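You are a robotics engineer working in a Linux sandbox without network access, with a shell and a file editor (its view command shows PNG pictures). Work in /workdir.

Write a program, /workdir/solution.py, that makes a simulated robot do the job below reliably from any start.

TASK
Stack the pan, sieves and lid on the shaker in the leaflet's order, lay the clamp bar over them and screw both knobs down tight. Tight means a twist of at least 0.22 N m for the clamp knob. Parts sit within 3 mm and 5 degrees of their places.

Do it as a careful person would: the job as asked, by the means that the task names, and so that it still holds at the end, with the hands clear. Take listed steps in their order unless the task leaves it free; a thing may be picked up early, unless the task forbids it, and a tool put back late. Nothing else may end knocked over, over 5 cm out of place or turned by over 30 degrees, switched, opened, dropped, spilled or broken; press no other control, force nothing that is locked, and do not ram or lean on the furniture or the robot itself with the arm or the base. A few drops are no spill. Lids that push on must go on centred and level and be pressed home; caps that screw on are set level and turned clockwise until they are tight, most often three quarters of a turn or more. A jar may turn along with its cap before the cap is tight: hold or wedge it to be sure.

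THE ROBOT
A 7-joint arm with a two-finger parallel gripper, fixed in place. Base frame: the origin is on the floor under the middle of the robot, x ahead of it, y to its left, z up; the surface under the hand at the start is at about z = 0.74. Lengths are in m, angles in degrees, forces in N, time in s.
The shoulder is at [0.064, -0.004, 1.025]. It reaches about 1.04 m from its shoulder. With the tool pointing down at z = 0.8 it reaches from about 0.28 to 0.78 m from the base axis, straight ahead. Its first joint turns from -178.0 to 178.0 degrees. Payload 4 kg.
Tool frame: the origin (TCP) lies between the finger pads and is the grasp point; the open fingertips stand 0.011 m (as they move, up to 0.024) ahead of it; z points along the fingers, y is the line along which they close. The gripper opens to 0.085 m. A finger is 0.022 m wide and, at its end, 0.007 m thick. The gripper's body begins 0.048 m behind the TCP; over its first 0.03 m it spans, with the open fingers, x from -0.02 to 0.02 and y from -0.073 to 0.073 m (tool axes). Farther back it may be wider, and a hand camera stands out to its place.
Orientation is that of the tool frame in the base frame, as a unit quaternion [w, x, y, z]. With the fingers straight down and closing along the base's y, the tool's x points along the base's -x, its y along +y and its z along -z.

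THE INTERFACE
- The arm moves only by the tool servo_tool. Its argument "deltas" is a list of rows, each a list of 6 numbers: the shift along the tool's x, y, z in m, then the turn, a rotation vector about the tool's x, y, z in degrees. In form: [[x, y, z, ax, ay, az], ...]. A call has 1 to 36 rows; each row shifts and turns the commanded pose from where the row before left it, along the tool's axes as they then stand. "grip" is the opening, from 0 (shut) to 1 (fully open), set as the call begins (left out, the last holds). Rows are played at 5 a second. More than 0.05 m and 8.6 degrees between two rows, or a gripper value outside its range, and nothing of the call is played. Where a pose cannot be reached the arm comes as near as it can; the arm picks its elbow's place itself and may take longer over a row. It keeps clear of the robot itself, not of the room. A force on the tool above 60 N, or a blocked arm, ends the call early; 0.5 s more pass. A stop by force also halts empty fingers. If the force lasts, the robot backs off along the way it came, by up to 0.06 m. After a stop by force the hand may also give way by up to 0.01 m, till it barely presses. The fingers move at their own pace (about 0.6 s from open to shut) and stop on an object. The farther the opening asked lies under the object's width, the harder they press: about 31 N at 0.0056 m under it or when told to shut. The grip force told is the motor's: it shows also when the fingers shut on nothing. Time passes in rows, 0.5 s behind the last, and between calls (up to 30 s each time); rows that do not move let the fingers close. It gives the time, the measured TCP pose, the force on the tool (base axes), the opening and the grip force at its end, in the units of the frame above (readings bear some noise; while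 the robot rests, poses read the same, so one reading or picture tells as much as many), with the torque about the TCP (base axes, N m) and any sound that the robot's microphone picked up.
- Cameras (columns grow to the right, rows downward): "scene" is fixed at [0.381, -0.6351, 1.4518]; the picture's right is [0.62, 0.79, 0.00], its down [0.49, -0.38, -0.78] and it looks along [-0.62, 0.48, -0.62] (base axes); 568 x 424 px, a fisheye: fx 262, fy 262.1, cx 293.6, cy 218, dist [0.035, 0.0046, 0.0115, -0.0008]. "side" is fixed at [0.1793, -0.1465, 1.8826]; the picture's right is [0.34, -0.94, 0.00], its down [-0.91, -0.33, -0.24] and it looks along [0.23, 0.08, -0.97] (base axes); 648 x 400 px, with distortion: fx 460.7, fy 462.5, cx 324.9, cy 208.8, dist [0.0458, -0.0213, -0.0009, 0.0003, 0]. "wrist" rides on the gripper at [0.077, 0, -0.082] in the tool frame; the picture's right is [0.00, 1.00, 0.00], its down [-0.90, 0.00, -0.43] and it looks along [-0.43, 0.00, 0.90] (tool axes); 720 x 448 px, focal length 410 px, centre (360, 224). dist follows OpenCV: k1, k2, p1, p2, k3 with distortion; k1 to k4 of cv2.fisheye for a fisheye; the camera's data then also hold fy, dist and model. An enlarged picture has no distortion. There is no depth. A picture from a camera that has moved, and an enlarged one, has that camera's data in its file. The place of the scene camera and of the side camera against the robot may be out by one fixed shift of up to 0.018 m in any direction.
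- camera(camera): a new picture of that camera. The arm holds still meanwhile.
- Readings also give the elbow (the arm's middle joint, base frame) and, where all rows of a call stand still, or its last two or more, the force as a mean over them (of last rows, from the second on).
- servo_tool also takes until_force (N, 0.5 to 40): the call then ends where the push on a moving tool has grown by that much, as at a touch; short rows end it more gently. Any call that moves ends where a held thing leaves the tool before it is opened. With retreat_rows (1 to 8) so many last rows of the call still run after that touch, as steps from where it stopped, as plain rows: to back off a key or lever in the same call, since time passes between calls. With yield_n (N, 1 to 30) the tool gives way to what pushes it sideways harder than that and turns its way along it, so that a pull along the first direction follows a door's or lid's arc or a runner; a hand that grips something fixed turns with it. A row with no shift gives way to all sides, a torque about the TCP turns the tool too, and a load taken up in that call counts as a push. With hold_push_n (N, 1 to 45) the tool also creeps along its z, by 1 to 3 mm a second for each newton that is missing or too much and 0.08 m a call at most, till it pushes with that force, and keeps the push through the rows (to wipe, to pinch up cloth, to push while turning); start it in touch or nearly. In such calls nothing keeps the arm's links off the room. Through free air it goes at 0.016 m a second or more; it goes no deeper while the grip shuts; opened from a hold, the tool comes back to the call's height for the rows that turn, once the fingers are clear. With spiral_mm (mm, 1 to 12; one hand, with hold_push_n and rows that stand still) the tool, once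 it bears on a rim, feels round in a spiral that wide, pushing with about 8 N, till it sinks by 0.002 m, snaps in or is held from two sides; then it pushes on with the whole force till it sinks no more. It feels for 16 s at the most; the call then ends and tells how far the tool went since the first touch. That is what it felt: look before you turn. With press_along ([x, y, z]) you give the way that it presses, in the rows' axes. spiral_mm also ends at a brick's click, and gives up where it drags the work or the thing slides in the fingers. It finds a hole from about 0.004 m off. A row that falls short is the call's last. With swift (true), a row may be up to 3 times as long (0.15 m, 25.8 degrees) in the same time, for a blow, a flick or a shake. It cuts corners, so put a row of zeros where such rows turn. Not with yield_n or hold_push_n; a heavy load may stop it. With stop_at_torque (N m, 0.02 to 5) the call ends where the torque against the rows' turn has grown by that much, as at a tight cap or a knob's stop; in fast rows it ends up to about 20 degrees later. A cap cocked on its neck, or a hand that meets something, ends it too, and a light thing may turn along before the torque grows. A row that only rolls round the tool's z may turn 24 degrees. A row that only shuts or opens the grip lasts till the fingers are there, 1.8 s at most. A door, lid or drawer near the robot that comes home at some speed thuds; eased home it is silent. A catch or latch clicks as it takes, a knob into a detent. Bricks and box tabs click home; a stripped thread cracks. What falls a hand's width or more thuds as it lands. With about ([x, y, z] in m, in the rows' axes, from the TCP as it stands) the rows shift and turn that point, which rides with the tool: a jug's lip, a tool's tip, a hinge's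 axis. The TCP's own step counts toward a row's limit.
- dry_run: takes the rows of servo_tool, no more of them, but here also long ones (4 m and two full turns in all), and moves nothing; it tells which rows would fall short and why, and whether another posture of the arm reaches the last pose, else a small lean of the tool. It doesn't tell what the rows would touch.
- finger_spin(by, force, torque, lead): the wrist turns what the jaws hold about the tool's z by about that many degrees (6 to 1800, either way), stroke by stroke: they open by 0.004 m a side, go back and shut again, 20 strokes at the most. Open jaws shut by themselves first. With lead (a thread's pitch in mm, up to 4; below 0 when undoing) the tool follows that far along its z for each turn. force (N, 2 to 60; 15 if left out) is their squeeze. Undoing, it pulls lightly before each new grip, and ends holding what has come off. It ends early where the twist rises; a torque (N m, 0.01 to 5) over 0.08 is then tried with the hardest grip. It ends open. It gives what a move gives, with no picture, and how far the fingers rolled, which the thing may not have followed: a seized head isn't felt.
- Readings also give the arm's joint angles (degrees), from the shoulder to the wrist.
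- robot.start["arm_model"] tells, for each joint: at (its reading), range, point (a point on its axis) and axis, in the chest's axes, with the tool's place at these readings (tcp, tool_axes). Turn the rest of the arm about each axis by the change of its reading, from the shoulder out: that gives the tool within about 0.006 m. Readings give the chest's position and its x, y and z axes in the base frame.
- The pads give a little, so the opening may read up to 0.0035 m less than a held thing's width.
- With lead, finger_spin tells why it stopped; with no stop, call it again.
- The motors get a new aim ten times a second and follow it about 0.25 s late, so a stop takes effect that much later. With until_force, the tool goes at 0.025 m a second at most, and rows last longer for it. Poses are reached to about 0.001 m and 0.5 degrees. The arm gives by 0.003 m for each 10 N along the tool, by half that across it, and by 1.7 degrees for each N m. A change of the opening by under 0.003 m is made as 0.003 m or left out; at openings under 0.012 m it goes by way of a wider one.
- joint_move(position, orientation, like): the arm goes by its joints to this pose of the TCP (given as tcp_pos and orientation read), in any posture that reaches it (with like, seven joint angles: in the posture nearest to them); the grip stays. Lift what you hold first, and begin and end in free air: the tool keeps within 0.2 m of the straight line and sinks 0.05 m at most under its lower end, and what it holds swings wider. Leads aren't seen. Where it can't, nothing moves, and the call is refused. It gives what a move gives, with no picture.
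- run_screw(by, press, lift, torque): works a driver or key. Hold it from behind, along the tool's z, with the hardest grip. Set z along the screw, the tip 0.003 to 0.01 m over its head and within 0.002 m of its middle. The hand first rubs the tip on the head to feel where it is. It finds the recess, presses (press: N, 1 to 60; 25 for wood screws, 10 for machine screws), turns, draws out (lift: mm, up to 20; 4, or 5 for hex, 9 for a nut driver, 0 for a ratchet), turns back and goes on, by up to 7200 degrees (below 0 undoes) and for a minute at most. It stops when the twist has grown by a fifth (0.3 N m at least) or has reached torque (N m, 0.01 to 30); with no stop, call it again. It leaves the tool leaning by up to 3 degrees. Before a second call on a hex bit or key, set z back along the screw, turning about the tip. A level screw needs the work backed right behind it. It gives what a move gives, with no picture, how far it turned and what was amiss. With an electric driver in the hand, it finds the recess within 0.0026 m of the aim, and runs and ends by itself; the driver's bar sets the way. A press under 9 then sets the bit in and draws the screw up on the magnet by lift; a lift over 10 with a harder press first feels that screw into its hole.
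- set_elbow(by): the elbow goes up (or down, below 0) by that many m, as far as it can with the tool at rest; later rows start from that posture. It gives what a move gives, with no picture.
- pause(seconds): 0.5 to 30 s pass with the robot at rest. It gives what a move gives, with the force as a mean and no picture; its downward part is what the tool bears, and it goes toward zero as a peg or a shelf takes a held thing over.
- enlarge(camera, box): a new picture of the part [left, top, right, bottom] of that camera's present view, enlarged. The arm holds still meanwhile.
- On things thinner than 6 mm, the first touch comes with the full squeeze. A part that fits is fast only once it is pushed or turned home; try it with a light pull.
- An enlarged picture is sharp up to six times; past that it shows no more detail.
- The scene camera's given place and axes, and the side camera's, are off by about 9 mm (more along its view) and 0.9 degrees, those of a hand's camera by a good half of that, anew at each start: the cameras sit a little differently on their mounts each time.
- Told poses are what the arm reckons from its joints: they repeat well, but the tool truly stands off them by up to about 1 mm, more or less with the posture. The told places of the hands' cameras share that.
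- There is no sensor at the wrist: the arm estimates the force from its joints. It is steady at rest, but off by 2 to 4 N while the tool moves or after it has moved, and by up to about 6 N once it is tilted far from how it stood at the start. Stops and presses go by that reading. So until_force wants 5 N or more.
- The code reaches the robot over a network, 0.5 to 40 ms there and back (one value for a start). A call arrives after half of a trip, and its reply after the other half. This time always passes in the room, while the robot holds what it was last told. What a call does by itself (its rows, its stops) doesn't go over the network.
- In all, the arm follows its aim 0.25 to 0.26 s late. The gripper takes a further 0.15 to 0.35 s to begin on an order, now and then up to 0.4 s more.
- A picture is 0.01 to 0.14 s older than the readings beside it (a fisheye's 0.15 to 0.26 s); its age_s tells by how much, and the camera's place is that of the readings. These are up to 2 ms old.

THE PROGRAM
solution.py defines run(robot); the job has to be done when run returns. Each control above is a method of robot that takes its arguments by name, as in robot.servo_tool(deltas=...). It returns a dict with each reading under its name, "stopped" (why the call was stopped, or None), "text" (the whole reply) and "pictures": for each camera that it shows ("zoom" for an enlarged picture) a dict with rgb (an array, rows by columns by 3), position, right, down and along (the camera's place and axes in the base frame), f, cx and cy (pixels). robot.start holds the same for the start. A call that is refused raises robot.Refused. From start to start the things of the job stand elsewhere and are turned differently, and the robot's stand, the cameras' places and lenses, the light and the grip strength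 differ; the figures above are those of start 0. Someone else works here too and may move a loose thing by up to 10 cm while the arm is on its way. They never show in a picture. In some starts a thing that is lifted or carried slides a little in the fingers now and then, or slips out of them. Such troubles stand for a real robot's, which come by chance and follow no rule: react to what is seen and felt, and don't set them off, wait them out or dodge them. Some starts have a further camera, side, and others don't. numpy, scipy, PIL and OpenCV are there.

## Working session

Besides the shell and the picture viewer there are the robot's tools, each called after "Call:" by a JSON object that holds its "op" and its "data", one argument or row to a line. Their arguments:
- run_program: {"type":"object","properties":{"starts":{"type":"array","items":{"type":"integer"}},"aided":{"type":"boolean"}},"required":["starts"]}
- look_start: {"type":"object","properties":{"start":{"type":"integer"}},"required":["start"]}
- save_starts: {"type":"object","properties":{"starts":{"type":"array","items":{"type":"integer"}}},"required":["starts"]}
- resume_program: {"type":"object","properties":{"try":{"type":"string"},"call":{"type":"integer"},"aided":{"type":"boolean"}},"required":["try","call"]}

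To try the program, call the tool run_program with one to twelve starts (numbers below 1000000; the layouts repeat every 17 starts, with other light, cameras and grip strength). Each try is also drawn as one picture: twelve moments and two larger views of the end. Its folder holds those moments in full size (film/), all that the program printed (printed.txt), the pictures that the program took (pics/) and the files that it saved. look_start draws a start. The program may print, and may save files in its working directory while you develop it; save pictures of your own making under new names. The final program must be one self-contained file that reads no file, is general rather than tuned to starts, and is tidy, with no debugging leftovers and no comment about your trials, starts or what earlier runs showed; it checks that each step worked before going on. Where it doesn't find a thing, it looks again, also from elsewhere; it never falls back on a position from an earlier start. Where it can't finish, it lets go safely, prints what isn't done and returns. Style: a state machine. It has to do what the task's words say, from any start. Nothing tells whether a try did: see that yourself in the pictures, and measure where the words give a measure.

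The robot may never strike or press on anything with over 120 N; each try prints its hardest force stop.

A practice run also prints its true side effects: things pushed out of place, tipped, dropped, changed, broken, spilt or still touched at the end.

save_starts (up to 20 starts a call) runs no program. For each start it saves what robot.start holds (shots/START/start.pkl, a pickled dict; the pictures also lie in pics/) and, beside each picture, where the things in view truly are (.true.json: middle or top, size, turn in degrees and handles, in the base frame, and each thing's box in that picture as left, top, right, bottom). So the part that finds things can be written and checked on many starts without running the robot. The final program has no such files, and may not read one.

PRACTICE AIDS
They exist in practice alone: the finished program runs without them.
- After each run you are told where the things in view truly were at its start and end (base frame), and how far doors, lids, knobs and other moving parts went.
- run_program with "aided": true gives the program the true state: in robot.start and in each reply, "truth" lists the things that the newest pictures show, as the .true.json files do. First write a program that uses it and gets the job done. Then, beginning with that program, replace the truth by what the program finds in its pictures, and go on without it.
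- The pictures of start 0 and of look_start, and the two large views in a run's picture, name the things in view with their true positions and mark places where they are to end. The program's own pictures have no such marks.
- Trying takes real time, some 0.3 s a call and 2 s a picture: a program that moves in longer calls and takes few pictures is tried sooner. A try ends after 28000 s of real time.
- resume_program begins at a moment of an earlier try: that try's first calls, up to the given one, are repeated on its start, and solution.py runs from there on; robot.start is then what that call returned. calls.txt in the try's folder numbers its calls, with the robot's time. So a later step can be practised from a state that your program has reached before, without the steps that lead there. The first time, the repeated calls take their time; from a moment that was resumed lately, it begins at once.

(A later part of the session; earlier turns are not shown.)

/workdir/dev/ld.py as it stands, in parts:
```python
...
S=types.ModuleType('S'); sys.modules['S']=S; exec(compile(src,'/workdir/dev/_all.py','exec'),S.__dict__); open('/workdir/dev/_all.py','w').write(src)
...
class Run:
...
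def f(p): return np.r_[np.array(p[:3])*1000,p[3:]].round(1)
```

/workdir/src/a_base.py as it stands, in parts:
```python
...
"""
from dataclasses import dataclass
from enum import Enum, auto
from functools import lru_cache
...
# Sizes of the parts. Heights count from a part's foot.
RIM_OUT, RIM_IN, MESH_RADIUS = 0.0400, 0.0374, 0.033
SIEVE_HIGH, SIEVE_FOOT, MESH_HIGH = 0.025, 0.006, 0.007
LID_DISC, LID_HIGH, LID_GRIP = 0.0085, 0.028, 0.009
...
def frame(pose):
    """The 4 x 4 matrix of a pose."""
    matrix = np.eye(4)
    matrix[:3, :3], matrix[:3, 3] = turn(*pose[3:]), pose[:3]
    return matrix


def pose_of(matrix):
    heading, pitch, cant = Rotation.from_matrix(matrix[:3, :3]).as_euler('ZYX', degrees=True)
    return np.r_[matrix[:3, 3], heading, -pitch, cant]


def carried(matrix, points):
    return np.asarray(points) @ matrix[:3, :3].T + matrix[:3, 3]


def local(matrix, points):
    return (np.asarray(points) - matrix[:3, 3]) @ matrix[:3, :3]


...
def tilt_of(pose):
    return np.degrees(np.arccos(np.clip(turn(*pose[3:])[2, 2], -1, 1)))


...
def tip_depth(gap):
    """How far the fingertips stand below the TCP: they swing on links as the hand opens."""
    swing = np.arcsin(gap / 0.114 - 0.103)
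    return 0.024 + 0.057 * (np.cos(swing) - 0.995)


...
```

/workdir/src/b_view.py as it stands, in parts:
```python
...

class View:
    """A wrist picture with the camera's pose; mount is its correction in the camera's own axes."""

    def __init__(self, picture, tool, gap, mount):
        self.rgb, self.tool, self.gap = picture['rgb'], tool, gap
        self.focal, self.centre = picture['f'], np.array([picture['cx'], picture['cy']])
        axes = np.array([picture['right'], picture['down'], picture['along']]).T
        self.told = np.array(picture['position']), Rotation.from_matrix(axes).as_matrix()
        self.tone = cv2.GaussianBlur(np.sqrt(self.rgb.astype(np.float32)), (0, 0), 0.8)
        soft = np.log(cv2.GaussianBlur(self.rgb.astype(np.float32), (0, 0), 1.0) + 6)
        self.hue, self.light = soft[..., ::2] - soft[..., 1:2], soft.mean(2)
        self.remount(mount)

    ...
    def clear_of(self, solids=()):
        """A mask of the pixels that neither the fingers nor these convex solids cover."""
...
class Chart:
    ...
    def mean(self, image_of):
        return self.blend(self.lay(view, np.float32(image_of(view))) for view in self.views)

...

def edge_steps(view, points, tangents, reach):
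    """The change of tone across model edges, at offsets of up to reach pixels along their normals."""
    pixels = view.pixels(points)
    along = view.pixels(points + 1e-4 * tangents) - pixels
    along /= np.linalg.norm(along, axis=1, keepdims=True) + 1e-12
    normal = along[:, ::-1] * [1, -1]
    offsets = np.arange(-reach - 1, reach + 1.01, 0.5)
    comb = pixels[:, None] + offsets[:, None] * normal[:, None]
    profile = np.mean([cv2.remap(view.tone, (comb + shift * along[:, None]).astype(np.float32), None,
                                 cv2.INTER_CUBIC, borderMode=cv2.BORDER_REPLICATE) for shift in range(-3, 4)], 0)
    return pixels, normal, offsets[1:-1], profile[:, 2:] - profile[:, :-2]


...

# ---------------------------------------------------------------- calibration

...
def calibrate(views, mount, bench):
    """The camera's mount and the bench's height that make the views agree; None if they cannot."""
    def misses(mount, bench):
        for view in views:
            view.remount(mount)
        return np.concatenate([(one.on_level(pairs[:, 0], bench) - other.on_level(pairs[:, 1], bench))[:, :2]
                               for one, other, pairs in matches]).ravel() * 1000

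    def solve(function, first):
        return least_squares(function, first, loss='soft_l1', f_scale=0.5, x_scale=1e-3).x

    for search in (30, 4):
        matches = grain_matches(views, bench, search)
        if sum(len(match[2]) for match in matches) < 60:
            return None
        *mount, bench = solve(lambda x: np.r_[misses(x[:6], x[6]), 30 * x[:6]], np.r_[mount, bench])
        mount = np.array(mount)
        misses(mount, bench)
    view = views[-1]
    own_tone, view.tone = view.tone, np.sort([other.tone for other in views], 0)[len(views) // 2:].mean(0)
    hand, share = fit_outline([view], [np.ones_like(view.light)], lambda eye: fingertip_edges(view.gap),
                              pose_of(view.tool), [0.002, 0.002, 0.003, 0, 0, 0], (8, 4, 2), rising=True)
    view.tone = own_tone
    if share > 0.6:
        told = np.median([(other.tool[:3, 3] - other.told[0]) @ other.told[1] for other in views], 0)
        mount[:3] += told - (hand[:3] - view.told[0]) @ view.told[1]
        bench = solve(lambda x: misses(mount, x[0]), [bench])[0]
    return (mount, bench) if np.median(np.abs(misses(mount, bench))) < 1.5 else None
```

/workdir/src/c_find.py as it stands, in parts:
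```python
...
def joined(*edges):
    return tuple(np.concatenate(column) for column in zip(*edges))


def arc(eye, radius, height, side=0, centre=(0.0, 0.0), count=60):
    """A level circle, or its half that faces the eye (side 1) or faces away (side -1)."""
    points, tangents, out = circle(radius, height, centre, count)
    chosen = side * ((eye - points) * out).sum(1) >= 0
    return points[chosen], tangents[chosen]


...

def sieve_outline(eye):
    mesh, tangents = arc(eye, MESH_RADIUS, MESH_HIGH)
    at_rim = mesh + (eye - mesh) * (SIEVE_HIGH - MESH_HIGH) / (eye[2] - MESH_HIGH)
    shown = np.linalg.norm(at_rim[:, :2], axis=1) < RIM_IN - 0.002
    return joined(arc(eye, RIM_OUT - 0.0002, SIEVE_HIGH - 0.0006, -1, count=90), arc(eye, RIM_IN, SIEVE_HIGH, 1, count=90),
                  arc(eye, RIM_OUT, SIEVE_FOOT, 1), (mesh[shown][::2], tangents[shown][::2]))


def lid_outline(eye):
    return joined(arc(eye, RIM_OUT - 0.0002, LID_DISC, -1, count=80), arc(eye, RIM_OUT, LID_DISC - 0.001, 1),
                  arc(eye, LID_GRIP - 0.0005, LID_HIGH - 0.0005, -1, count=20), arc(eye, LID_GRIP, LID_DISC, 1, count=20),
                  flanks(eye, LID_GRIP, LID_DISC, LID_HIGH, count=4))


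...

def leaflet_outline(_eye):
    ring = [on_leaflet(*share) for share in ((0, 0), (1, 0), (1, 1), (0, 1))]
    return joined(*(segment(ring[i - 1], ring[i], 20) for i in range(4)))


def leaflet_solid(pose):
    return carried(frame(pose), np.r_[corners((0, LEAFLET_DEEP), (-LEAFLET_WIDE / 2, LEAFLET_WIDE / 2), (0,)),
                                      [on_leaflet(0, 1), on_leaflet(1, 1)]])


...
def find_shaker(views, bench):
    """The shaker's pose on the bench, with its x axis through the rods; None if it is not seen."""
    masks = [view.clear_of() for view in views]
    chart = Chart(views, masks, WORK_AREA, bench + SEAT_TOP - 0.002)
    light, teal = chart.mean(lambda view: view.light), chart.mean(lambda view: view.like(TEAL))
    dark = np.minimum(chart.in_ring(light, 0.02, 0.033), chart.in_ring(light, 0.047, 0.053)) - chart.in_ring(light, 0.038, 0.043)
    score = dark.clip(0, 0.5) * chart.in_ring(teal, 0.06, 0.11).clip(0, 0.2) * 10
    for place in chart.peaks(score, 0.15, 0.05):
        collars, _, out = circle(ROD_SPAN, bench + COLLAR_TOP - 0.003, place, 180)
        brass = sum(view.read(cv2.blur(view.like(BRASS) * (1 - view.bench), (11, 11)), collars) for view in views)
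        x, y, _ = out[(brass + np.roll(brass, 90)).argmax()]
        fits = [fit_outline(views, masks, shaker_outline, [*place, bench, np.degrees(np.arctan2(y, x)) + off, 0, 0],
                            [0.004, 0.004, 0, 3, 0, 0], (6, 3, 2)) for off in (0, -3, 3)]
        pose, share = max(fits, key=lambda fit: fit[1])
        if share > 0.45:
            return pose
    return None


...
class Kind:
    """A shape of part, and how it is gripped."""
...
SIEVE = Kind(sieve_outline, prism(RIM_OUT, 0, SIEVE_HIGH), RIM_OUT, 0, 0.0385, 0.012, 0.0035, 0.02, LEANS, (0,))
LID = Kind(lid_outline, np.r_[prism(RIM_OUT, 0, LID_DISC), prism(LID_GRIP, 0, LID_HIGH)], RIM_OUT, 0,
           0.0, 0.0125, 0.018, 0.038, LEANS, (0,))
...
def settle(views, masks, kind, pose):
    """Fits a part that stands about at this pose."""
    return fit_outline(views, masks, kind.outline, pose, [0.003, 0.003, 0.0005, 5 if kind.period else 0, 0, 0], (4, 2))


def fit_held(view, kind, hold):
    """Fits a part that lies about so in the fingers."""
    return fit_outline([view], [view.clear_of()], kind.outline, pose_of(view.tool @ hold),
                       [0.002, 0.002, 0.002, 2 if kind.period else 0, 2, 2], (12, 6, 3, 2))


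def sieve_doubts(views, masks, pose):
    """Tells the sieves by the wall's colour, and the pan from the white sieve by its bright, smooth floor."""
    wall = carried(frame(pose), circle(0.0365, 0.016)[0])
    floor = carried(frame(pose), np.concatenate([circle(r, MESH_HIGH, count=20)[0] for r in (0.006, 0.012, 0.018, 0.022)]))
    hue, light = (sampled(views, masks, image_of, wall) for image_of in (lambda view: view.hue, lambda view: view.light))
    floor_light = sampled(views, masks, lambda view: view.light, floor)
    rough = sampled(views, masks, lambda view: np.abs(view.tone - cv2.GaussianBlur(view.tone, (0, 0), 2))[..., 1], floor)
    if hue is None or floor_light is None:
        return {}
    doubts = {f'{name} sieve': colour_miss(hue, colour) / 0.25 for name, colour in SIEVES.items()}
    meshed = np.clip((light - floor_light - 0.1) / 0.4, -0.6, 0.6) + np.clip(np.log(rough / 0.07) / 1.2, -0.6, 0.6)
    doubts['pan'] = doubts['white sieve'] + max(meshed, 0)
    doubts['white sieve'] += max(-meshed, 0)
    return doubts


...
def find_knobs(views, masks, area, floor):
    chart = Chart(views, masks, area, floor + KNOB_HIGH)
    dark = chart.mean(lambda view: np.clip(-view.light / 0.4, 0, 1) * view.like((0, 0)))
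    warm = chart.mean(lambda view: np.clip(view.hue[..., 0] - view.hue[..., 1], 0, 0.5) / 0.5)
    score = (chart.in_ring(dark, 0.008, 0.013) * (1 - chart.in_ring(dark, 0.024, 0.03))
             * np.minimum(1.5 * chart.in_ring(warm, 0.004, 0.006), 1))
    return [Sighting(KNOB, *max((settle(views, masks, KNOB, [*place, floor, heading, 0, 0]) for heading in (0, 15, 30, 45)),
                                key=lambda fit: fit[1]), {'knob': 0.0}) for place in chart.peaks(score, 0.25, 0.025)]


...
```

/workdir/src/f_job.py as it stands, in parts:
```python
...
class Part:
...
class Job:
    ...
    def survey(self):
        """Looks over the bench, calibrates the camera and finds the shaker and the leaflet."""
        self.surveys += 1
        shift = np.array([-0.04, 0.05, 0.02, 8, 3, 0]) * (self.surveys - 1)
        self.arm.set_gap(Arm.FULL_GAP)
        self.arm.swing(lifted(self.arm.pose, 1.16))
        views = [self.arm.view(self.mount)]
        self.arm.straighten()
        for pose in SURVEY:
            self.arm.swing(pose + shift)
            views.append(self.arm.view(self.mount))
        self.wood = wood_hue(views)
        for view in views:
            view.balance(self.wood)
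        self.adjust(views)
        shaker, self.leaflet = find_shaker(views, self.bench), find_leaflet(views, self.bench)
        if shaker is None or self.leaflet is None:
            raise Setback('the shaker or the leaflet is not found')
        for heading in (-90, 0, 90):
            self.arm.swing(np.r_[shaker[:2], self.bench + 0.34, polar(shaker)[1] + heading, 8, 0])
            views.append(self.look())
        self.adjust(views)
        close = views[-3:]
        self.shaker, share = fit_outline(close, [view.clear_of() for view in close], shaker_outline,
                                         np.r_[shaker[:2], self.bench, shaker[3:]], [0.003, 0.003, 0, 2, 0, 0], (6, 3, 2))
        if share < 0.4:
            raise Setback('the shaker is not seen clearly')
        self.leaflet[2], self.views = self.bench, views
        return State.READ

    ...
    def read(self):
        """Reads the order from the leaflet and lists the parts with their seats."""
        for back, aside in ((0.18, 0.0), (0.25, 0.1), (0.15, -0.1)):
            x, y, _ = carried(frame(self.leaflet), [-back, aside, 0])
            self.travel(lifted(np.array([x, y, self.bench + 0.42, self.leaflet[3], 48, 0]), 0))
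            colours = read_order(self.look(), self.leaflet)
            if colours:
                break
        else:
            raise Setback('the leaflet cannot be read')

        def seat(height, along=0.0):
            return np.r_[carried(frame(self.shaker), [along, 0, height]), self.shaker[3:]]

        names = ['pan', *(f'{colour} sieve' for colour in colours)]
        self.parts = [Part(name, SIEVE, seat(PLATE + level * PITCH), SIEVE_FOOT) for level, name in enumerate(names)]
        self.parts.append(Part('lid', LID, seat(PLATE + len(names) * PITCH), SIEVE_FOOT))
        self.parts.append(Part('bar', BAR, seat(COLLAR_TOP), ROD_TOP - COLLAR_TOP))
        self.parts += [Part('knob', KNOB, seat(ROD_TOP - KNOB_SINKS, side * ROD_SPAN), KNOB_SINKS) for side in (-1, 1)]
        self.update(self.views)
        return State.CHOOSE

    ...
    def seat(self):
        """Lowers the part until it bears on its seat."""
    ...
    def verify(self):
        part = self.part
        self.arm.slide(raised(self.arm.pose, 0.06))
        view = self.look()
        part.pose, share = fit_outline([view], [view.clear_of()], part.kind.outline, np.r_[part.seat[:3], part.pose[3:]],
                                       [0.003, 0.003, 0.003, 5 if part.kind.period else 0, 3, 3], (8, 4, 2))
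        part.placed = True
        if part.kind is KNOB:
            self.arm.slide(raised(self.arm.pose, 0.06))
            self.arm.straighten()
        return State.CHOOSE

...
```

View /workdir/v/a.png

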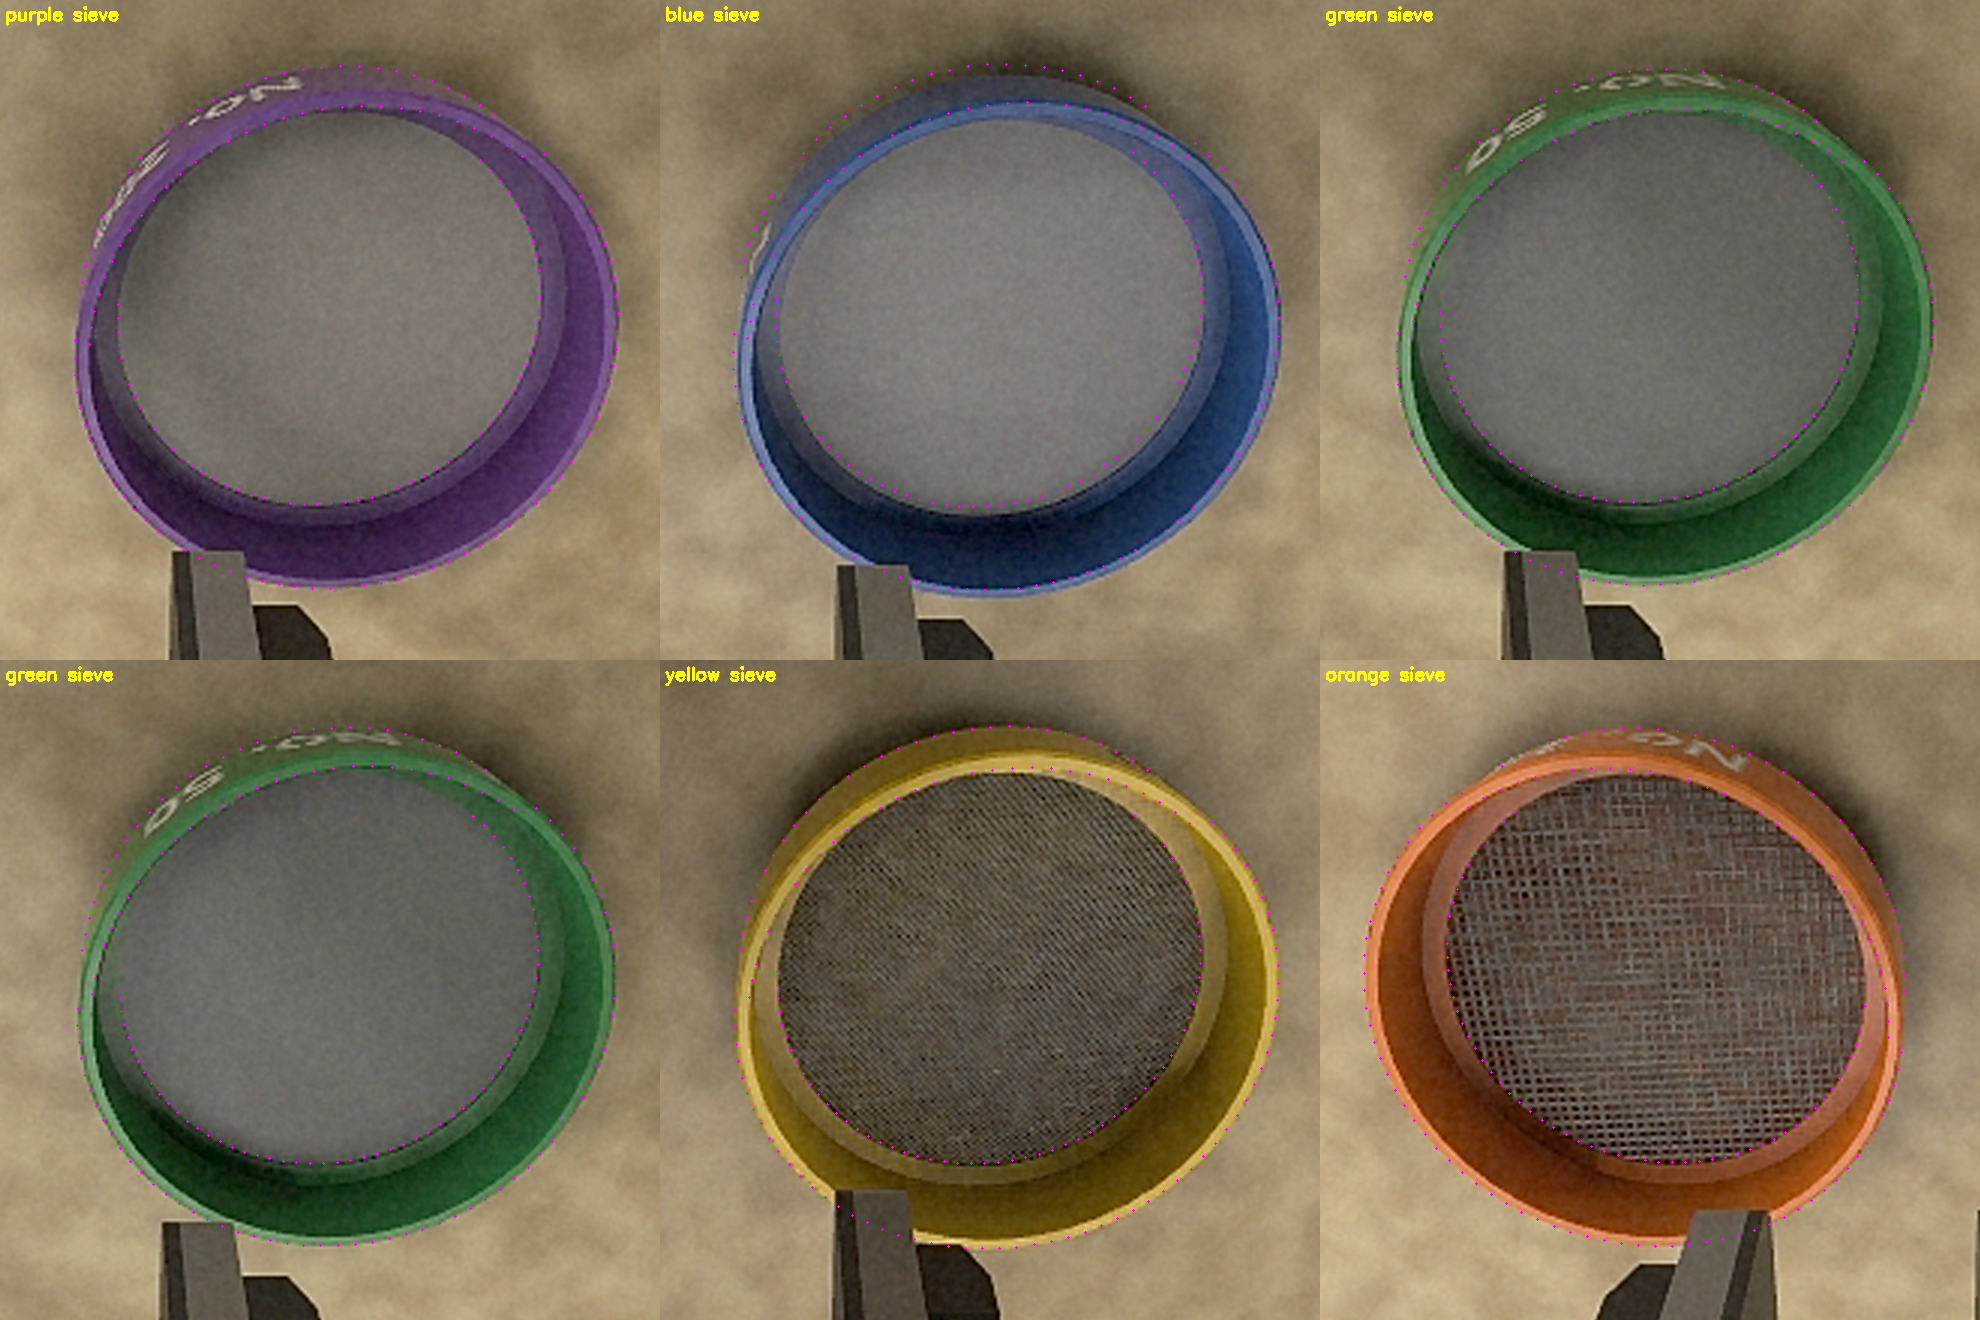

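```bash
cd /workdir && python3 - <<'E'
s=open('src/b_view.py').read()
a=s.index('def edge_steps'); b=s.index('# ---------------------------------------------------------------- calibration')
s=s[:a]+'''def edge_profiles(view, points, tangents, offsets, rising):
    """For each model point, its normal in the picture, and how sure an edge is at these offsets along it."""
    pixels = view.pixels(points)
    along = view.pixels(points + 1e-4 * tangents) - pixels
    along /= np.linalg.norm(along, axis=1, keepdims=True) + 1e-12
    normal = along[:, ::-1] * [1, -1]
    comb = pixels[:, None] + np.r_[offsets[0] - FINE, offsets, offsets[-1] + FINE][:, None] * normal[:, None]
    tone = np.mean([cv2.remap(view.tone, (comb + shift * along[:, None]).astype(np.float32), None, cv2.INTER_CUBIC,
                              borderMode=cv2.BORDER_REPLICATE) for shift in range(-3, 4)], 0)
    slope = cv2.GaussianBlur(tone[:, 2:] - tone[:, :-2], (7, 1), 1.5) / (2 * FINE)
    strength = slope.mean(2).clip(0) * 1.7 if rising else np.linalg.norm(slope, axis=2)
    peaks = strength * (strength >= cv2.dilate(strength, np.ones((1, 7))))
    return normal, peaks ** 2 / (peaks ** 2 + 0.2 ** 2)


def blurred_edges(edges, blur):
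    """For each offset, the surest edge near it, faded by its distance; and that distance in pixels."""
    shifts = np.arange(-int(2.5 * blur / FINE), int(2.5 * blur / FINE) + 1)
    padded = np.pad(edges, ((0, 0), (shifts[-1], shifts[-1])))
    near = np.lib.stride_tricks.sliding_window_view(padded, len(shifts), 1) * np.exp(-0.5 * (shifts * FINE / blur) ** 2)
    return near.max(2), shifts[near.argmax(2)] * FINE


def best_steps(edges, slopes, taken, blurs):
    """The further steps of a pose that lay most model points on edges, and the share that they lay there.

    slopes tells how far each step moves each point along its normal. A swarm of trials is narrowed
    down over the blurs, since a plain descent would catch on a neighbouring edge.
    """
    rows, size = np.arange(len(edges)), len(taken)
    chance = np.random.default_rng(0)

    def columns(steps):
        return np.clip(np.rint(steps @ slopes.T / FINE).astype(int) + edges.shape[1] // 2, 0, edges.shape[1] - 1)

    best, scatter = np.zeros((100, size)), 2.0 * blurs[0]
    for blur in blurs:
        shape = np.linalg.cholesky(np.linalg.inv(slopes.T @ slopes / (len(edges) * scatter ** 2) + np.eye(size)))
        trials = np.r_[best, (best + chance.normal(size=(30, *best.shape)) @ shape.T).reshape(-1, size)]
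        sure, pull = blurred_edges(edges, blur)
        best = trials[np.argsort(0.004 * ((trials + taken) ** 2).sum(1) - sure[rows, columns(trials)].mean(1))[:100]]
        scatter = 0.4 * blur
    steps = best[0]
    for _ in range(4):
        at = columns(steps)
        weights, aims = sure[rows, at] ** 2, (at - edges.shape[1] // 2) * FINE + pull[rows, at]
        steps = np.linalg.solve(slopes.T * weights @ slopes + np.eye(size), slopes.T @ (weights * aims) - taken)
    return steps, sure[rows, columns(steps)].mean()


def fit_outline(views, masks, outline, pose, spread, reach, pivot=None, rising=False):
    """Fits a pose to the edges that lie within reach pixels. Returns it, and the share of points on edges.

    outline(eye) gives the points and tangents of the edges that show from a place in the thing's
    own axes. spread tells how far the pose may be off, along and about the axes of the pivot
    frame, which is its own if none is given.
    """
    pivot = frame(pose) if pivot is None else pivot
    rest, moves = np.linalg.inv(pivot) @ frame(pose), np.diag(np.asarray(spread, float))[np.flatnonzero(spread)]
    taken, share = np.zeros(len(moves)), 0.0

    def placed(steps):
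        return pivot @ frame(steps @ moves) @ rest

    for blurs in (np.geomspace(max(reach / 5, 1.5), 0.8, 5), (1.0, 0.7, 0.7)):
        offsets = FINE * np.arange(-int(reach / FINE), int(reach / FINE) + 1)
        matrix, edges, slopes = placed(taken), [], []
        for view, mask in zip(views, masks):
            points, tangents = outline(local(matrix, view.eye))
            shown = view.read(mask, carried(matrix, points)) > 0.9
            if shown.sum() >= 4:
                points, tangents = points[shown], tangents[shown] @ matrix[:3, :3].T
                normal, profiles = edge_profiles(view, carried(matrix, points), tangents, offsets, rising)
                moved = [view.pixels(carried(placed(taken + 0.01 * step), points)) for step in np.eye(len(moves))]
                slopes.append(100 * ((moved - view.pixels(carried(matrix, points))) * normal).sum(2).T)
                edges.append(profiles)
        if sum(map(len, edges)) < 20:
            return np.array(pose, float), 0.0
        steps, share = best_steps(np.concatenate(edges), np.concatenate(slopes), taken, blurs)
        taken, reach = taken + steps, 5
    return pose_of(placed(taken)), share


'''+s[b:]
s=s.replace("[0.002, 0.002, 0.003, 0, 0, 0], (8, 4, 2), rising=True)","[0.002, 0.002, 0.003, 0, 0, 0], 10, rising=True)")
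s=s.replace("class View:","FINE = 0.25     # pixels between the samples across an edge\n\n\nclass View:")
s=s.replace("np.sqrt(self.rgb.astype(np.float32)), (0, 0), 0.8)","np.sqrt(self.rgb.astype(np.float32)), (0, 0), 0.6)")
open('src/b_view.py','w').write(s)
s=open('src/a_base.py').read()
s=s.replace("RIM_OUT, RIM_IN, MESH_RADIUS = 0.0400, 0.0374, 0.033","RIM_OUT, RIM_IN, MESH_RADIUS = 0.040, 0.038, 0.0337").replace("= 0.025, 0.006, 0.007","= 0.025, 0.007, 0.0076")
s=s.replace("import dataclass\n","import dataclass, replace\n")
open('src/a_base.py','w').write(s)
s=open('src/c_find.py').read()
a=s.index("def sieve_outline"); b=s.index("def lid_outline")
s=s[:a]+'''def pan_outline(eye):
    return joined(arc(eye, RIM_OUT, SIEVE_HIGH - 0.001, -1, count=90), arc(eye, RIM_IN, SIEVE_HIGH, count=90),
                  arc(eye, RIM_OUT, SIEVE_FOOT - 0.0004, 1, count=90))


def sieve_outline(eye):
    mesh, tangents = arc(eye, MESH_RADIUS, MESH_HIGH)
    at_rim = mesh + (eye - mesh) * (SIEVE_HIGH - MESH_HIGH) / (eye[2] - MESH_HIGH)
    shown = np.linalg.norm(at_rim[:, :2], axis=1) < RIM_IN - 0.002
    return joined(pan_outline(eye), (mesh[shown], tangents[shown]))


'''+s[b:]
s=s.replace('''        fits = [fit_outline(views, masks, shaker_outline, [*place, bench, np.degrees(np.arctan2(y, x)) + off, 0, 0],
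                            [0.004, 0.004, 0, 3, 0, 0], (6, 3, 2)) for off in (0, -3, 3)]
        pose, share = max(fits, key=lambda fit: fit[1])
        if share > 0.45:''','''        pose, share = fit_outline(views, masks, shaker_outline, [*place, bench, np.degrees(np.arctan2(y, x)), 0, 0],
                                  [0.004, 0.004, 0, 4, 0, 0], 12)
        if share > 0.4:''')
s=s.replace("[0.003, 0.003, 0.0005, 5 if kind.period else 0, 0, 0], (4, 2))","[0.002, 0.002, 0.0005, 8 if kind.period else 0, 0, 0], 8)")
s=s.replace("for heading in (0, 15, 30, 45))","for heading in (0, 20, 40))")
s=s.replace("LID = Kind(","PAN = replace(SIEVE, outline=pan_outline)\nLID = Kind(")
a=s.index("def fit_held"); b=s.index("def sieve_doubts")
s=s[:a]+'''def fit_held(view, kind, hold):
    """Fits a part that lies about so in the fingers: it may have slid along the pads and turned between them."""
    pinch = view.tool @ frame([0, 0, 0.006 - tip_depth(kind.width), 0, 0, 0])
    return fit_outline([view], [view.clear_of()], kind.outline, pose_of(view.tool @ hold),
                       [0.002, 0.0006, 0.002, 1.5, 3, 1.2], 24, pinch)


'''+s[b:]
a=s.index("def leaflet_outline"); b=s.index("def leaflet_solid")
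s=s[:a]+s[b:]
open('src/c_find.py','w').write(s)
s=open('src/f_job.py').read()
s=s.replace("[0.003, 0.003, 0, 2, 0, 0], (6, 3, 2))","[0.002, 0.002, 0, 1, 0, 0], 8)").replace("3, 3], (8, 4, 2))","3, 3], 20)")
s=s.replace("Part(name, SIEVE, seat(","Part(name, SIEVE if level else PAN, seat(")
open('src/f_job.py','w').write(s)
E
cd dev; cat > t21.py <<'E'
from ld import *
r=Run(sys.argv[1]); hold=None; ims=[]
K=lambda n:{'pan':S.PAN,'lid':S.LID,'bar':S.BAR,'knob':S.KNOB}.get(n,S.SIEVE)
for i,e in enumerate(r.log):
    if e['state'] in('PICK','CARRY'):
        if e['state']=='PICK': hold=e['hold']
        v=r.view(i); k=K(e['part']); t0=time.time(); p,s=S.fit_held(v,k,hold); dt=time.time()-t0
        t=min([t for t in e['truth'] if e['part'] in t['name']],key=lambda t:np.linalg.norm(t['centre']-p[:3]))
        c=S.carried(S.frame(p),[0,0,t['size'][2]/2]); d=S.pose_of(np.linalg.inv(v.tool)@S.frame(p))-S.pose_of(hold)
        print(i,e['part'][:6],f(d),round(s,2),'vs truth',((c-t['centre'])*1000).round(1),round(S.tilt_of(p),1),t['tilt'],round(dt,2))
E
python3 t21.py 012_start2
```

```text
12 pan [-0.5  0.4 -0.1 -0.1 -0.6 -0.1] 0.79 vs truth [-0.7 -1.  -0.4] 0.6 0 0.06
13 pan [-0.8  0.5 -0.5 -0.2 -0.1  0. ] 0.85 vs truth [-1.   0.2 -0.9] 1.7 2 0.05
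14 pan [-0.6  0.7 -0.4 -0.2 -0.2  0.1] 0.86 vs truth [-0.9  0.1 -0.2] 4.7 5 0.05
17 purple [ 0.7  0.4 -0.9  0.2  0.  -0.2] 0.79 vs truth [-0.6 -1.7 -0.7] 0.1 0 0.07
18 purple [ 0.5  0.5 -1.1  0.2  0.  -0.1] 0.78 vs truth [-1.6  0.1 -0.2] 2.2 3 0.06
19 purple [ 0.5  0.4 -0.9  0.2  0.  -0.2] 0.79 vs truth [-1.8  0.6  0.2] 5.1 5 0.06
22 blue s [-0.3 -0.4  1.4 -0.1 -0.2 -0.4] 0.82 vs truth [-1.  -1.1 -0.1] 0.5 0 0.05
23 blue s [-0.6 -0.1  1.1 -0.2  0.  -0.4] 0.79 vs truth [-1.6  0.5 -0.7] 1.0 1 0.06
24 blue s [-0.3  0.1  1.2 -0.1 -0.1 -0.4] 0.79 vs truth [-0.7  0.7  0.1] 4.2 4 0.06
25 blue s [-0.4 -0.   1.  -0.1 -0.  -0.3] 0.79 vs truth [-0.9  0.9 -0.6] 4.6 5 0.06
29 green  [ 0.3  0.5  1.3  0.1  0.1 -0.5] 0.79 vs truth [-0.2 -0.9 -0.7] 0.5 0 0.05
30 green  [ 1.3  0.5 -1.7  0.4  0.1  0. ] 0.78 vs truth [-1.5  0.7 -0.5] 1.5 2 0.05
31 green  [ 1.   0.6 -2.1  0.3  0.1 -0. ] 0.8 vs truth [-1.2  0.1 -0.7] 5.0 5 0.06
32 green  [ 1.2  0.7 -1.8  0.3  0.1  0. ] 0.81 vs truth [-0.8  0.5 -0.1] 6.0 6 0.07
35 yellow [-0.1  0.2  2.2 -0.  -0.5 -0.1] 0.78 vs truth [-1.6  0.9  0. ] 0.3 0 0.06
36 yellow [-0.   0.3  2.3  0.  -0.4 -0.1] 0.78 vs truth [-0.8  0.8 -0.2] 2.5 2 0.05
39 orange [ 0.5 -0.2 -2.8 -0.2  0.1 -0. ] 0.79 vs truth [-0.7 -0.9 -0.8] 0.3 0 0.05
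40 orange [ 0.5 -0.3 -3.  -0.1  0.3 -0.3] 0.77 vs truth [-0.7  0.2 -1.1] 3.7 4 0.06
41 orange [ 0.3  0.  -2.  -0.1 -0.3  0.4] 0.79 vs truth [-1.1  0.9 -0.5] 2.3 2 0.06
42 orange [ 0.  -0.1 -2.3  0.  -0.2  0.5] 0.76 vs truth [-0.8  0.5 -1.1] 2.6 2 0.06
48 red si [-0.1 -0.4  2.   0.  -0.1  0.5] 0.8 vs truth [-0.6  0.5 -0.6] 1.0 1 0.06
49 red si [ 0.1 -0.7 -2.6  0.   0.3 -0.3] 0.75 vs truth [-1.3  0.7 -0.3] 3.1 3 0.05
50 red si [ 0.  -0.3 -2.5  0.1  1.3 -0.1] 0.76 vs truth [-1.5  0.6 -1.3] 6.0 6 0.06
53 white  [ 0.1  0.7  0.3  0.  -0.4  0.6] 0.72 vs truth [-1.1 -0.9 -0.1] 0.9 1 0.06
54 white  [-0.1  0.6 -0.   0.1 -0.4  0.5] 0.74 vs truth [-1.   0.5 -0.5] 1.6 1 0.05
57 lid [-0.   0.3  0.2 -0.   0.   0.3] 0.79 vs truth [-1.2  0.7 -0.1] 0.1 0 0.03
58 lid [-0.2  0.7  0.7 -0.   0.   0.2] 0.74 vs truth [-1.3  0.8  0.3] 2.2 2 0.04
61 bar [  0.1  -0.1   0.4 359.6   0.5   0.3] 0.89 vs truth [-0.6  0.1 -0.3] 0.6 0 0.03
62 bar [ -0.2  -0.    0.3 359.6   0.5   0.3] 0.89 vs truth [-0.8  0.7 -0.2] 0.7 1 0.04
65 knob [-1.3 -0.3 -1.9  0.4  0.1  0.5] 0.88 vs truth [-1.9  1.4 -1.4] 1.0 1 0.05
66 knob [-1.1 -0.2 -1.5  0.4  0.   0.4] 0.87 vs truth [-2.1  0.5 -1.8] 0.2 0 0.05
69 knob [-1.2  0.1 -0.9 -0.  -0.7  0.1] 0.88 vs truth [-2.2 -0.9 -1.9] 0.9 0 0.05
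70 knob [-1.3  0.1 -0.8 -0.2 -1.4  0. ] 0.85 vs truth [-2.1  0.1 -1.7] 0.7 1 0.05
```

```bash
cd /workdir && grep -v "CHOOSE" runs/012_start2/out.txt | awk '/#100 /,/#108 /' | cut -c1-330;  grep -v "CHOOSE\|found" runs/012_start2/out.txt | awk '/^PICK bar/,0' | cut -c1-210 | head -75
```

```text
   #100 servo 5  t197 [513.8 292.5 816.7  28.6  -0.1   0. ] g19.9 [ 1.5 -1.1  0.8] [ 10  53 -43  83  39  59 -33]  
   #101 servo 10 {'until_force': 10} t200 [514.  292.9 776.9  28.6  -0.1   0. ] g19.9 [ 1.1 -0.4  1.1] [ 11  56 -41  85  42  55 -35]  
   #102 servo 4 {'grip': 0.0} t202 [514.  292.9 776.9  28.6  -0.    0. ] g3.9 [ 1.  -0.6  1.2] [ 11  56 -41  85  42  55 -35]  
   #103 servo 6  t203 [513.9 291.8 792.1  28.5  -0.    0. ] g0.0 [ 1.6  0.5 -1.7] [ 10  55 -42  84  41  57 -34]  stopped in row 6: the held thing left the tool; the commanded pose is now the measured one
  !! RECOVER the green sieve did not come up
RECOVER green sieve
   #104 servo 4 {'grip': 0.23529411764705882} t205 [514.1 291.6 792.1  28.5  -0.1   0. ] g19.9 [ 1.1  0.9 -1. ] [ 10  55 -42  84  40  57 -34]  
   #105 servo 8  t207 [513.6 292.4 871.7  28.5  -0.1   0. ] g19.9 [ 0.3 -2.2 -1.9] [  9  48 -44  80  35  66 -30]  
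LOCATE green sieve
   #106 servo 4 {'grip': 0.23529411764705882} t208 [513.5 292.3 871.5  28.5  -0.1   0. ] g19.9 [ 0.4 -2.2 -1.9] [  9  48 -44  80  35  66 -30]  
   #107 servo 3  t210 [513.7 292.  857.2  28.5  -0.    0. ] g19.9 [ 0.5 -1.7 -0.8] [  9  50 -45  81  37  64 -31]  
   #108 servo 3  t211 [512.9 292.8 857.1  29.   -0.1   0. ] g19.9 [ 1.  -2.1 -0.4] [  9  50 -45  81  37  64 -31]  
PICK bar
   #261 servo 5  t469 [ 573.8 -243.7  805.   -84.5    0.2    0.2] g46.0 [ 1.8 -2.4 -0.1] [-34  50 -17  78  16  54 -70]  
   #262 servo 11 {'until_force': 10} t471 [ 573.9 -243.4  764.5  -84.5   -0.1   -0.2] g46.0 [ 2.2 -1.6  0.9] [-34  54 -15  78  16  50 -71]  
   #263 servo 4 {'grip': 0.0} t473 [ 574.  -243.3  764.7  -84.1   -0.1   -0.2] g32.0 [ 2.2 -2.   0.9] [-34  54 -16  78  16  50 -70]  
   #264 servo 5  t475 [ 574.2 -244.3  779.1  -84.6   -0.1   -0.2] g32.0 [ 1.8 -1.9 -2.6] [-34  52 -16  78  16  52 -70]  
   #265 servo 7  t477 [ 573.4 -244.1  844.7  -84.1   -0.1   -0.1] g32.0 [ 1.6 -1.  -3.1] [-35  47 -18  75  15  60 -69]  
   #266 pic 61
  held [   0.7    0.   -25.4 -179.8   -0.1    0. ] -> [  0.8  -0.2 -25.  179.8   0.3   0.8] 0.94
CARRY bar
   #267 servo 10  t480 [ 571.9 -244.1 1039.7  -84.1   -0.1    0.5] g32.0 [ 0.4 -1.2 -4.2] [-35  38 -20  55  12  88 -66]  
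   #268 servo 12  t483 [ 389.1  -99.  1039.8  -89.8    0.6    0.6] g32.0 [ 1.8 -0.7 -1.4] [-35   6 -21 101   3  72 -76]  
   #269 servo 3  t484 [ 388.9  -98.7 1021.9  -89.9    0.2    0.9] g32.0 [ 1.9 -0.3 -2.1] [-35   7 -21 104   3  68 -76]  
   #270 pic 62
  held [  0.8  -0.2 -25.  179.8   0.3   0.8] -> [  0.6  -0.1 -25.  179.9   0.3   1. ] 0.91
   #271 servo 6  t486 [ 388.5  -99.6 1006.4  -89.9    0.2    0.9] g32.0 [ 1.6 -0.4 -0.5] [-35   8 -20 106   3  65 -76]  
SEAT bar
   #272 servo 3  t487 [ 388.8  -99.7 1004.6  -89.9    0.2    0.9] g32.0 [ 2.1 -0.4 -0.9] [-35   8 -20 106   3  65 -76]  
   #273 servo 24 {'until_force': 6} t490 [389.3 -99.6 986.9 -90.    0.3   1.5] g32.0 [ 0.9 -0.8 -0.1] [-35   9 -20 109   3  61 -77]  stopped in row 16: the force on the tool changed by as much as was asked; the
   #274 servo 4 {'grip': 0.5411764705882353} t492 [389.3 -99.6 986.8 -90.    0.2   1.4] g45.6 [ 0.8 -0.6  0.3] [-35   9 -20 109   3  61 -77]  
  seat err [ 0.9 -0.2 11.2 -0.1  0.  -0.5]
VERIFY bar
   #275 servo 6  t494 [ 389.8  -99.6 1047.2  -90.     0.3    1.5] g45.6 [ 1.  -1.6 -1.9] [-35   6 -20 101   2  72 -75]  
   #276 pic 63
  verify err [ 0.7  0.4  8.1 -0.6 -5.6 -5.3]
LOCATE knob
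   #277 servo 4 {'grip': 0.5411764705882353} t496 [ 389.8  -99.6 1047.   -90.     0.3    1.5] g45.6 [ 1.  -1.5 -1.9] [-35   6 -20 101   2  72 -75]  
   #278 servo 14  t499 [ 488.9 -327.8 1038.6  -34.3   -0.2   -0.1] g45.6 [ 1.  -0.4  0.6] [-49  35 -22  62  12  86  -5]  
   #279 servo 10  t502 [ 489.6 -327.5  849.7  -34.3   -0.2   -0.1] g45.6 [ 1.4 -1.9  1.1] [-49  44 -20  82  16  57  -9]  
   #280 pic 64
PICK knob
   #281 servo 5  t503 [ 489.4 -328.1  809.7  -34.8    0.2    0.1] g45.6 [ 1.8 -0.8  1.1] [-49  47 -20  84  18  52 -12]  
   #282 servo 10 {'until_force': 10} t506 [ 489.2 -328.3  769.5  -34.8    0.2    0.1] g45.6 [ 1.1 -1.4  0.4] [-48  51 -18  86  19  47 -12]  
   #283 servo 4 {'grip': 0.0} t508 [ 489.9 -327.8  770.1  -34.8   -0.1   -0.1] g29.6 [ 1.  -1.6 -0.8] [-48  51 -18  85  19  47 -12]  
   #284 servo 5  t509 [ 489.6 -328.5  784.4  -34.8   -0.1   -0.1] g29.6 [ 0.1 -1.9 -2.9] [-48  50 -18  85  19  49 -12]  
   #285 servo 7  t511 [ 488.8 -327.7  850.1  -34.8    0.1    0.5] g29.6 [ 1.5 -1.9 -2.1] [-49  44 -20  82  16  57  -9]  
   #286 pic 65
  held [ -0.1   0.6 -30.2  60.   -0.1   0.2] -> [ -1.4   0.3 -32.1  60.4   0.    0.7] 1.0
CARRY knob
   #287 servo 11  t514 [ 489.4 -326.7 1069.3  -34.8   -0.     0.5] g29.6 [ 1.1 -1.5 -2.7] [-49  34 -23  57  12  90  -5]  
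   #288 servo 10  t517 [ 389.4 -176.  1069.2  -30.6    0.9   -0.3] g29.6 [ 2.1 -2.4 -0.4] [-50  10 -26  92   5  78  -8]  
   #289 servo 4  t518 [ 389.6 -176.2 1029.4  -30.6    0.4   -0.1] g29.6 [ 1.5 -0.6 -0.5] [-49  12 -26  98   6  71  -8]  
   #290 pic 66
  held [ -1.4   0.3 -32.1  60.4   0.    0.7] -> [ -1.4   0.3 -31.8  60.6  -0.2   0.6] 0.97
   #291 servo 6  t520 [ 389.2 -175.6 1012.8  -30.6    0.4   -0.1] g29.6 [-0.1 -2.5  0.1] [-51  13 -28 100   7  68 -10]  
SEAT knob
   #292 servo 3  t521 [ 390.  -175.9 1011.8  -30.6    0.9   -0.3] g29.6 [-0.2 -2.2  0.3] [-51  13 -28 100   7  68 -10]  
   #293 servo 11 {'until_force': 6} t523 [ 389.7 -175.4 1007.5  -30.6    0.4   -0.2] g29.6 [ 1.1 -0.6  0.5] [-51  13 -28 101   7  67 -10]  stopped in row 7: the force on the tool changed by as much as was asked
  seat err [   0.     0.4    5.5 -359.9   -0.2    0.1]
SCREW knob
   #294 finge 0 {'by': 720, 'force': 20, 'torque': 0.4, 'lead': 1.25} t582 [ 390.1 -174.7 1006.1  -30.7    0.2    0.4] g44.5 [ 1.4 -1.6  0.4] [-28  11   0 102   0  67  -2] 720.0 
   #295 finge 0 {'by': 720, 'force': 20, 'torque': 0.4, 'lead': 1.25} t642 [ 389.6 -173.8 1006.6  -30.7    0.4    0.6] g44.9 [ 2.8 -2.  -1. ] [-21  11   9 102  -3  67   0] 720.0 
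   #296 finge 0 {'by': 720, 'force': 20, 'torque': 0.4, 'lead': 1.25} t699 [ 389.8 -173.1 1007.3 -120.5   -0.9    0.8] g44.9 [-0.5 -1.3 -0.2] [ -9  11  24 103  -6  67 -86] 720.0 
   #297 finge 0 {'by': 720, 'force': 20, 'torque': 0.4, 'lead': 1.25} t759 [ 390.9 -172.8 1007.8 -121.    -0.8    0.9] g45.6 [ 1.4 -0.7 -0.5] [ -8  11  25 103  -6  67 -87] 720.0 
   #298 finge 0 {'by': 720, 'force': 20, 'torque': 0.4, 'lead': 1.25} t820 [ 389.9 -173.1 1009.5 -121.1   -0.9    1.4] g46.0 [-0.3  0.   1.5] [ -7  10  25 103  -6  66 -87] 720.0 
   #299 finge 0 {'by': 720, 'force': 20, 'torque': 0.4, 'lead': 1.25} t885 [ 390.6 -173.3 1011.9  -71.4    0.8    1.6] g44.5 [ 0.9 -0.6 -0.1] [-13  10  19 103  -4  66 -39] 720.0 
VERIFY knob
   #300 servo 7  t887 [ 390.5 -173.3 1071.4  -71.4    0.8    1.7] g44.5 [ 0.5 -1.  -0.6] [-12   7  19  94  -3  77 -40]  
   #301 pic 67
   #302 servo 7  t889 [ 390.6 -173.7 1131.3  -71.4    0.8    1.7] g44.5 [-0.6 -1.6 -1.1] [-12   6  19  84  -3  88 -40]  
   #303 joint 0  t891 [ 390.4 -174.5 1131.   -27.9    0.1    0.1] g44.5 [-0.7 -1.3  0.3] [-26   8   3  82  -1  90   1]  
  verify err [   0.8   -0.8    3.7 -355.7    2.3   -6.6]
LOCATE knob
   #304 servo 4 {'grip': 0.5411764705882353} t893 [ 390.5 -174.4 1130.9  -27.9    0.1    0.1] g44.5 [-0.7 -1.2  0.3] [-26   8   3  82  -1  90   1]  
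   #305 servo 16  t897 [400.  124.5 979.6  27.3  -0.3   0.1] g44.5 [ 1.2 -2.8  0.3] [  1  13 -23 105   6  63   1]  
   #306 servo 8  t899 [401.9 122.6 849.7  27.1  -0.   -0.1] g44.5 [ 0.4 -1.1  0.7] [  6  26 -19 118  13  38  -6]  
   #307 pic 68
PICK knob
   #308 servo 5  t901 [401.4 124.2 810.6  29.2   0.1   0.1] g44.5 [ 1.  -2.4  0.9] [  7  30 -17 120  16  31  -6]  
   #309 servo 11 {'until_force': 10} t904 [402.3 123.6 769.4  29.2   0.1   0.1] g44.5 [ 0.  -2.3  2.1] [ 10  36 -13 122  19  24  -9]  
   #310 servo 4 {'grip': 0.0} t905 [402.3 123.6 769.5  29.2   0.1   0.1] g29.3 [-0.3 -1.7  2.4] [ 10  36 -13 122  19  24  -9]  
   #311 servo 6  t907 [401.6 123.2 785.   29.2  -0.1  -0.1] g29.3 [ 0.2 -1.6 -1.3] [ 10  34 -14 121  18  27  -8]  
   #312 servo 7  t909 [401.5 123.  849.6  29.2  -0.1  -0.1] g29.3 [ 0.4 -0.9 -2. ] [  6  26 -19 118  13  39  -4]  
   #313 pic 69
  held [ -0.8   0.  -30.1   0.   -0.1   0. ] -> [ -2.    0.1 -31.1   0.   -0.8   0.2] 1.0
CARRY knob
```

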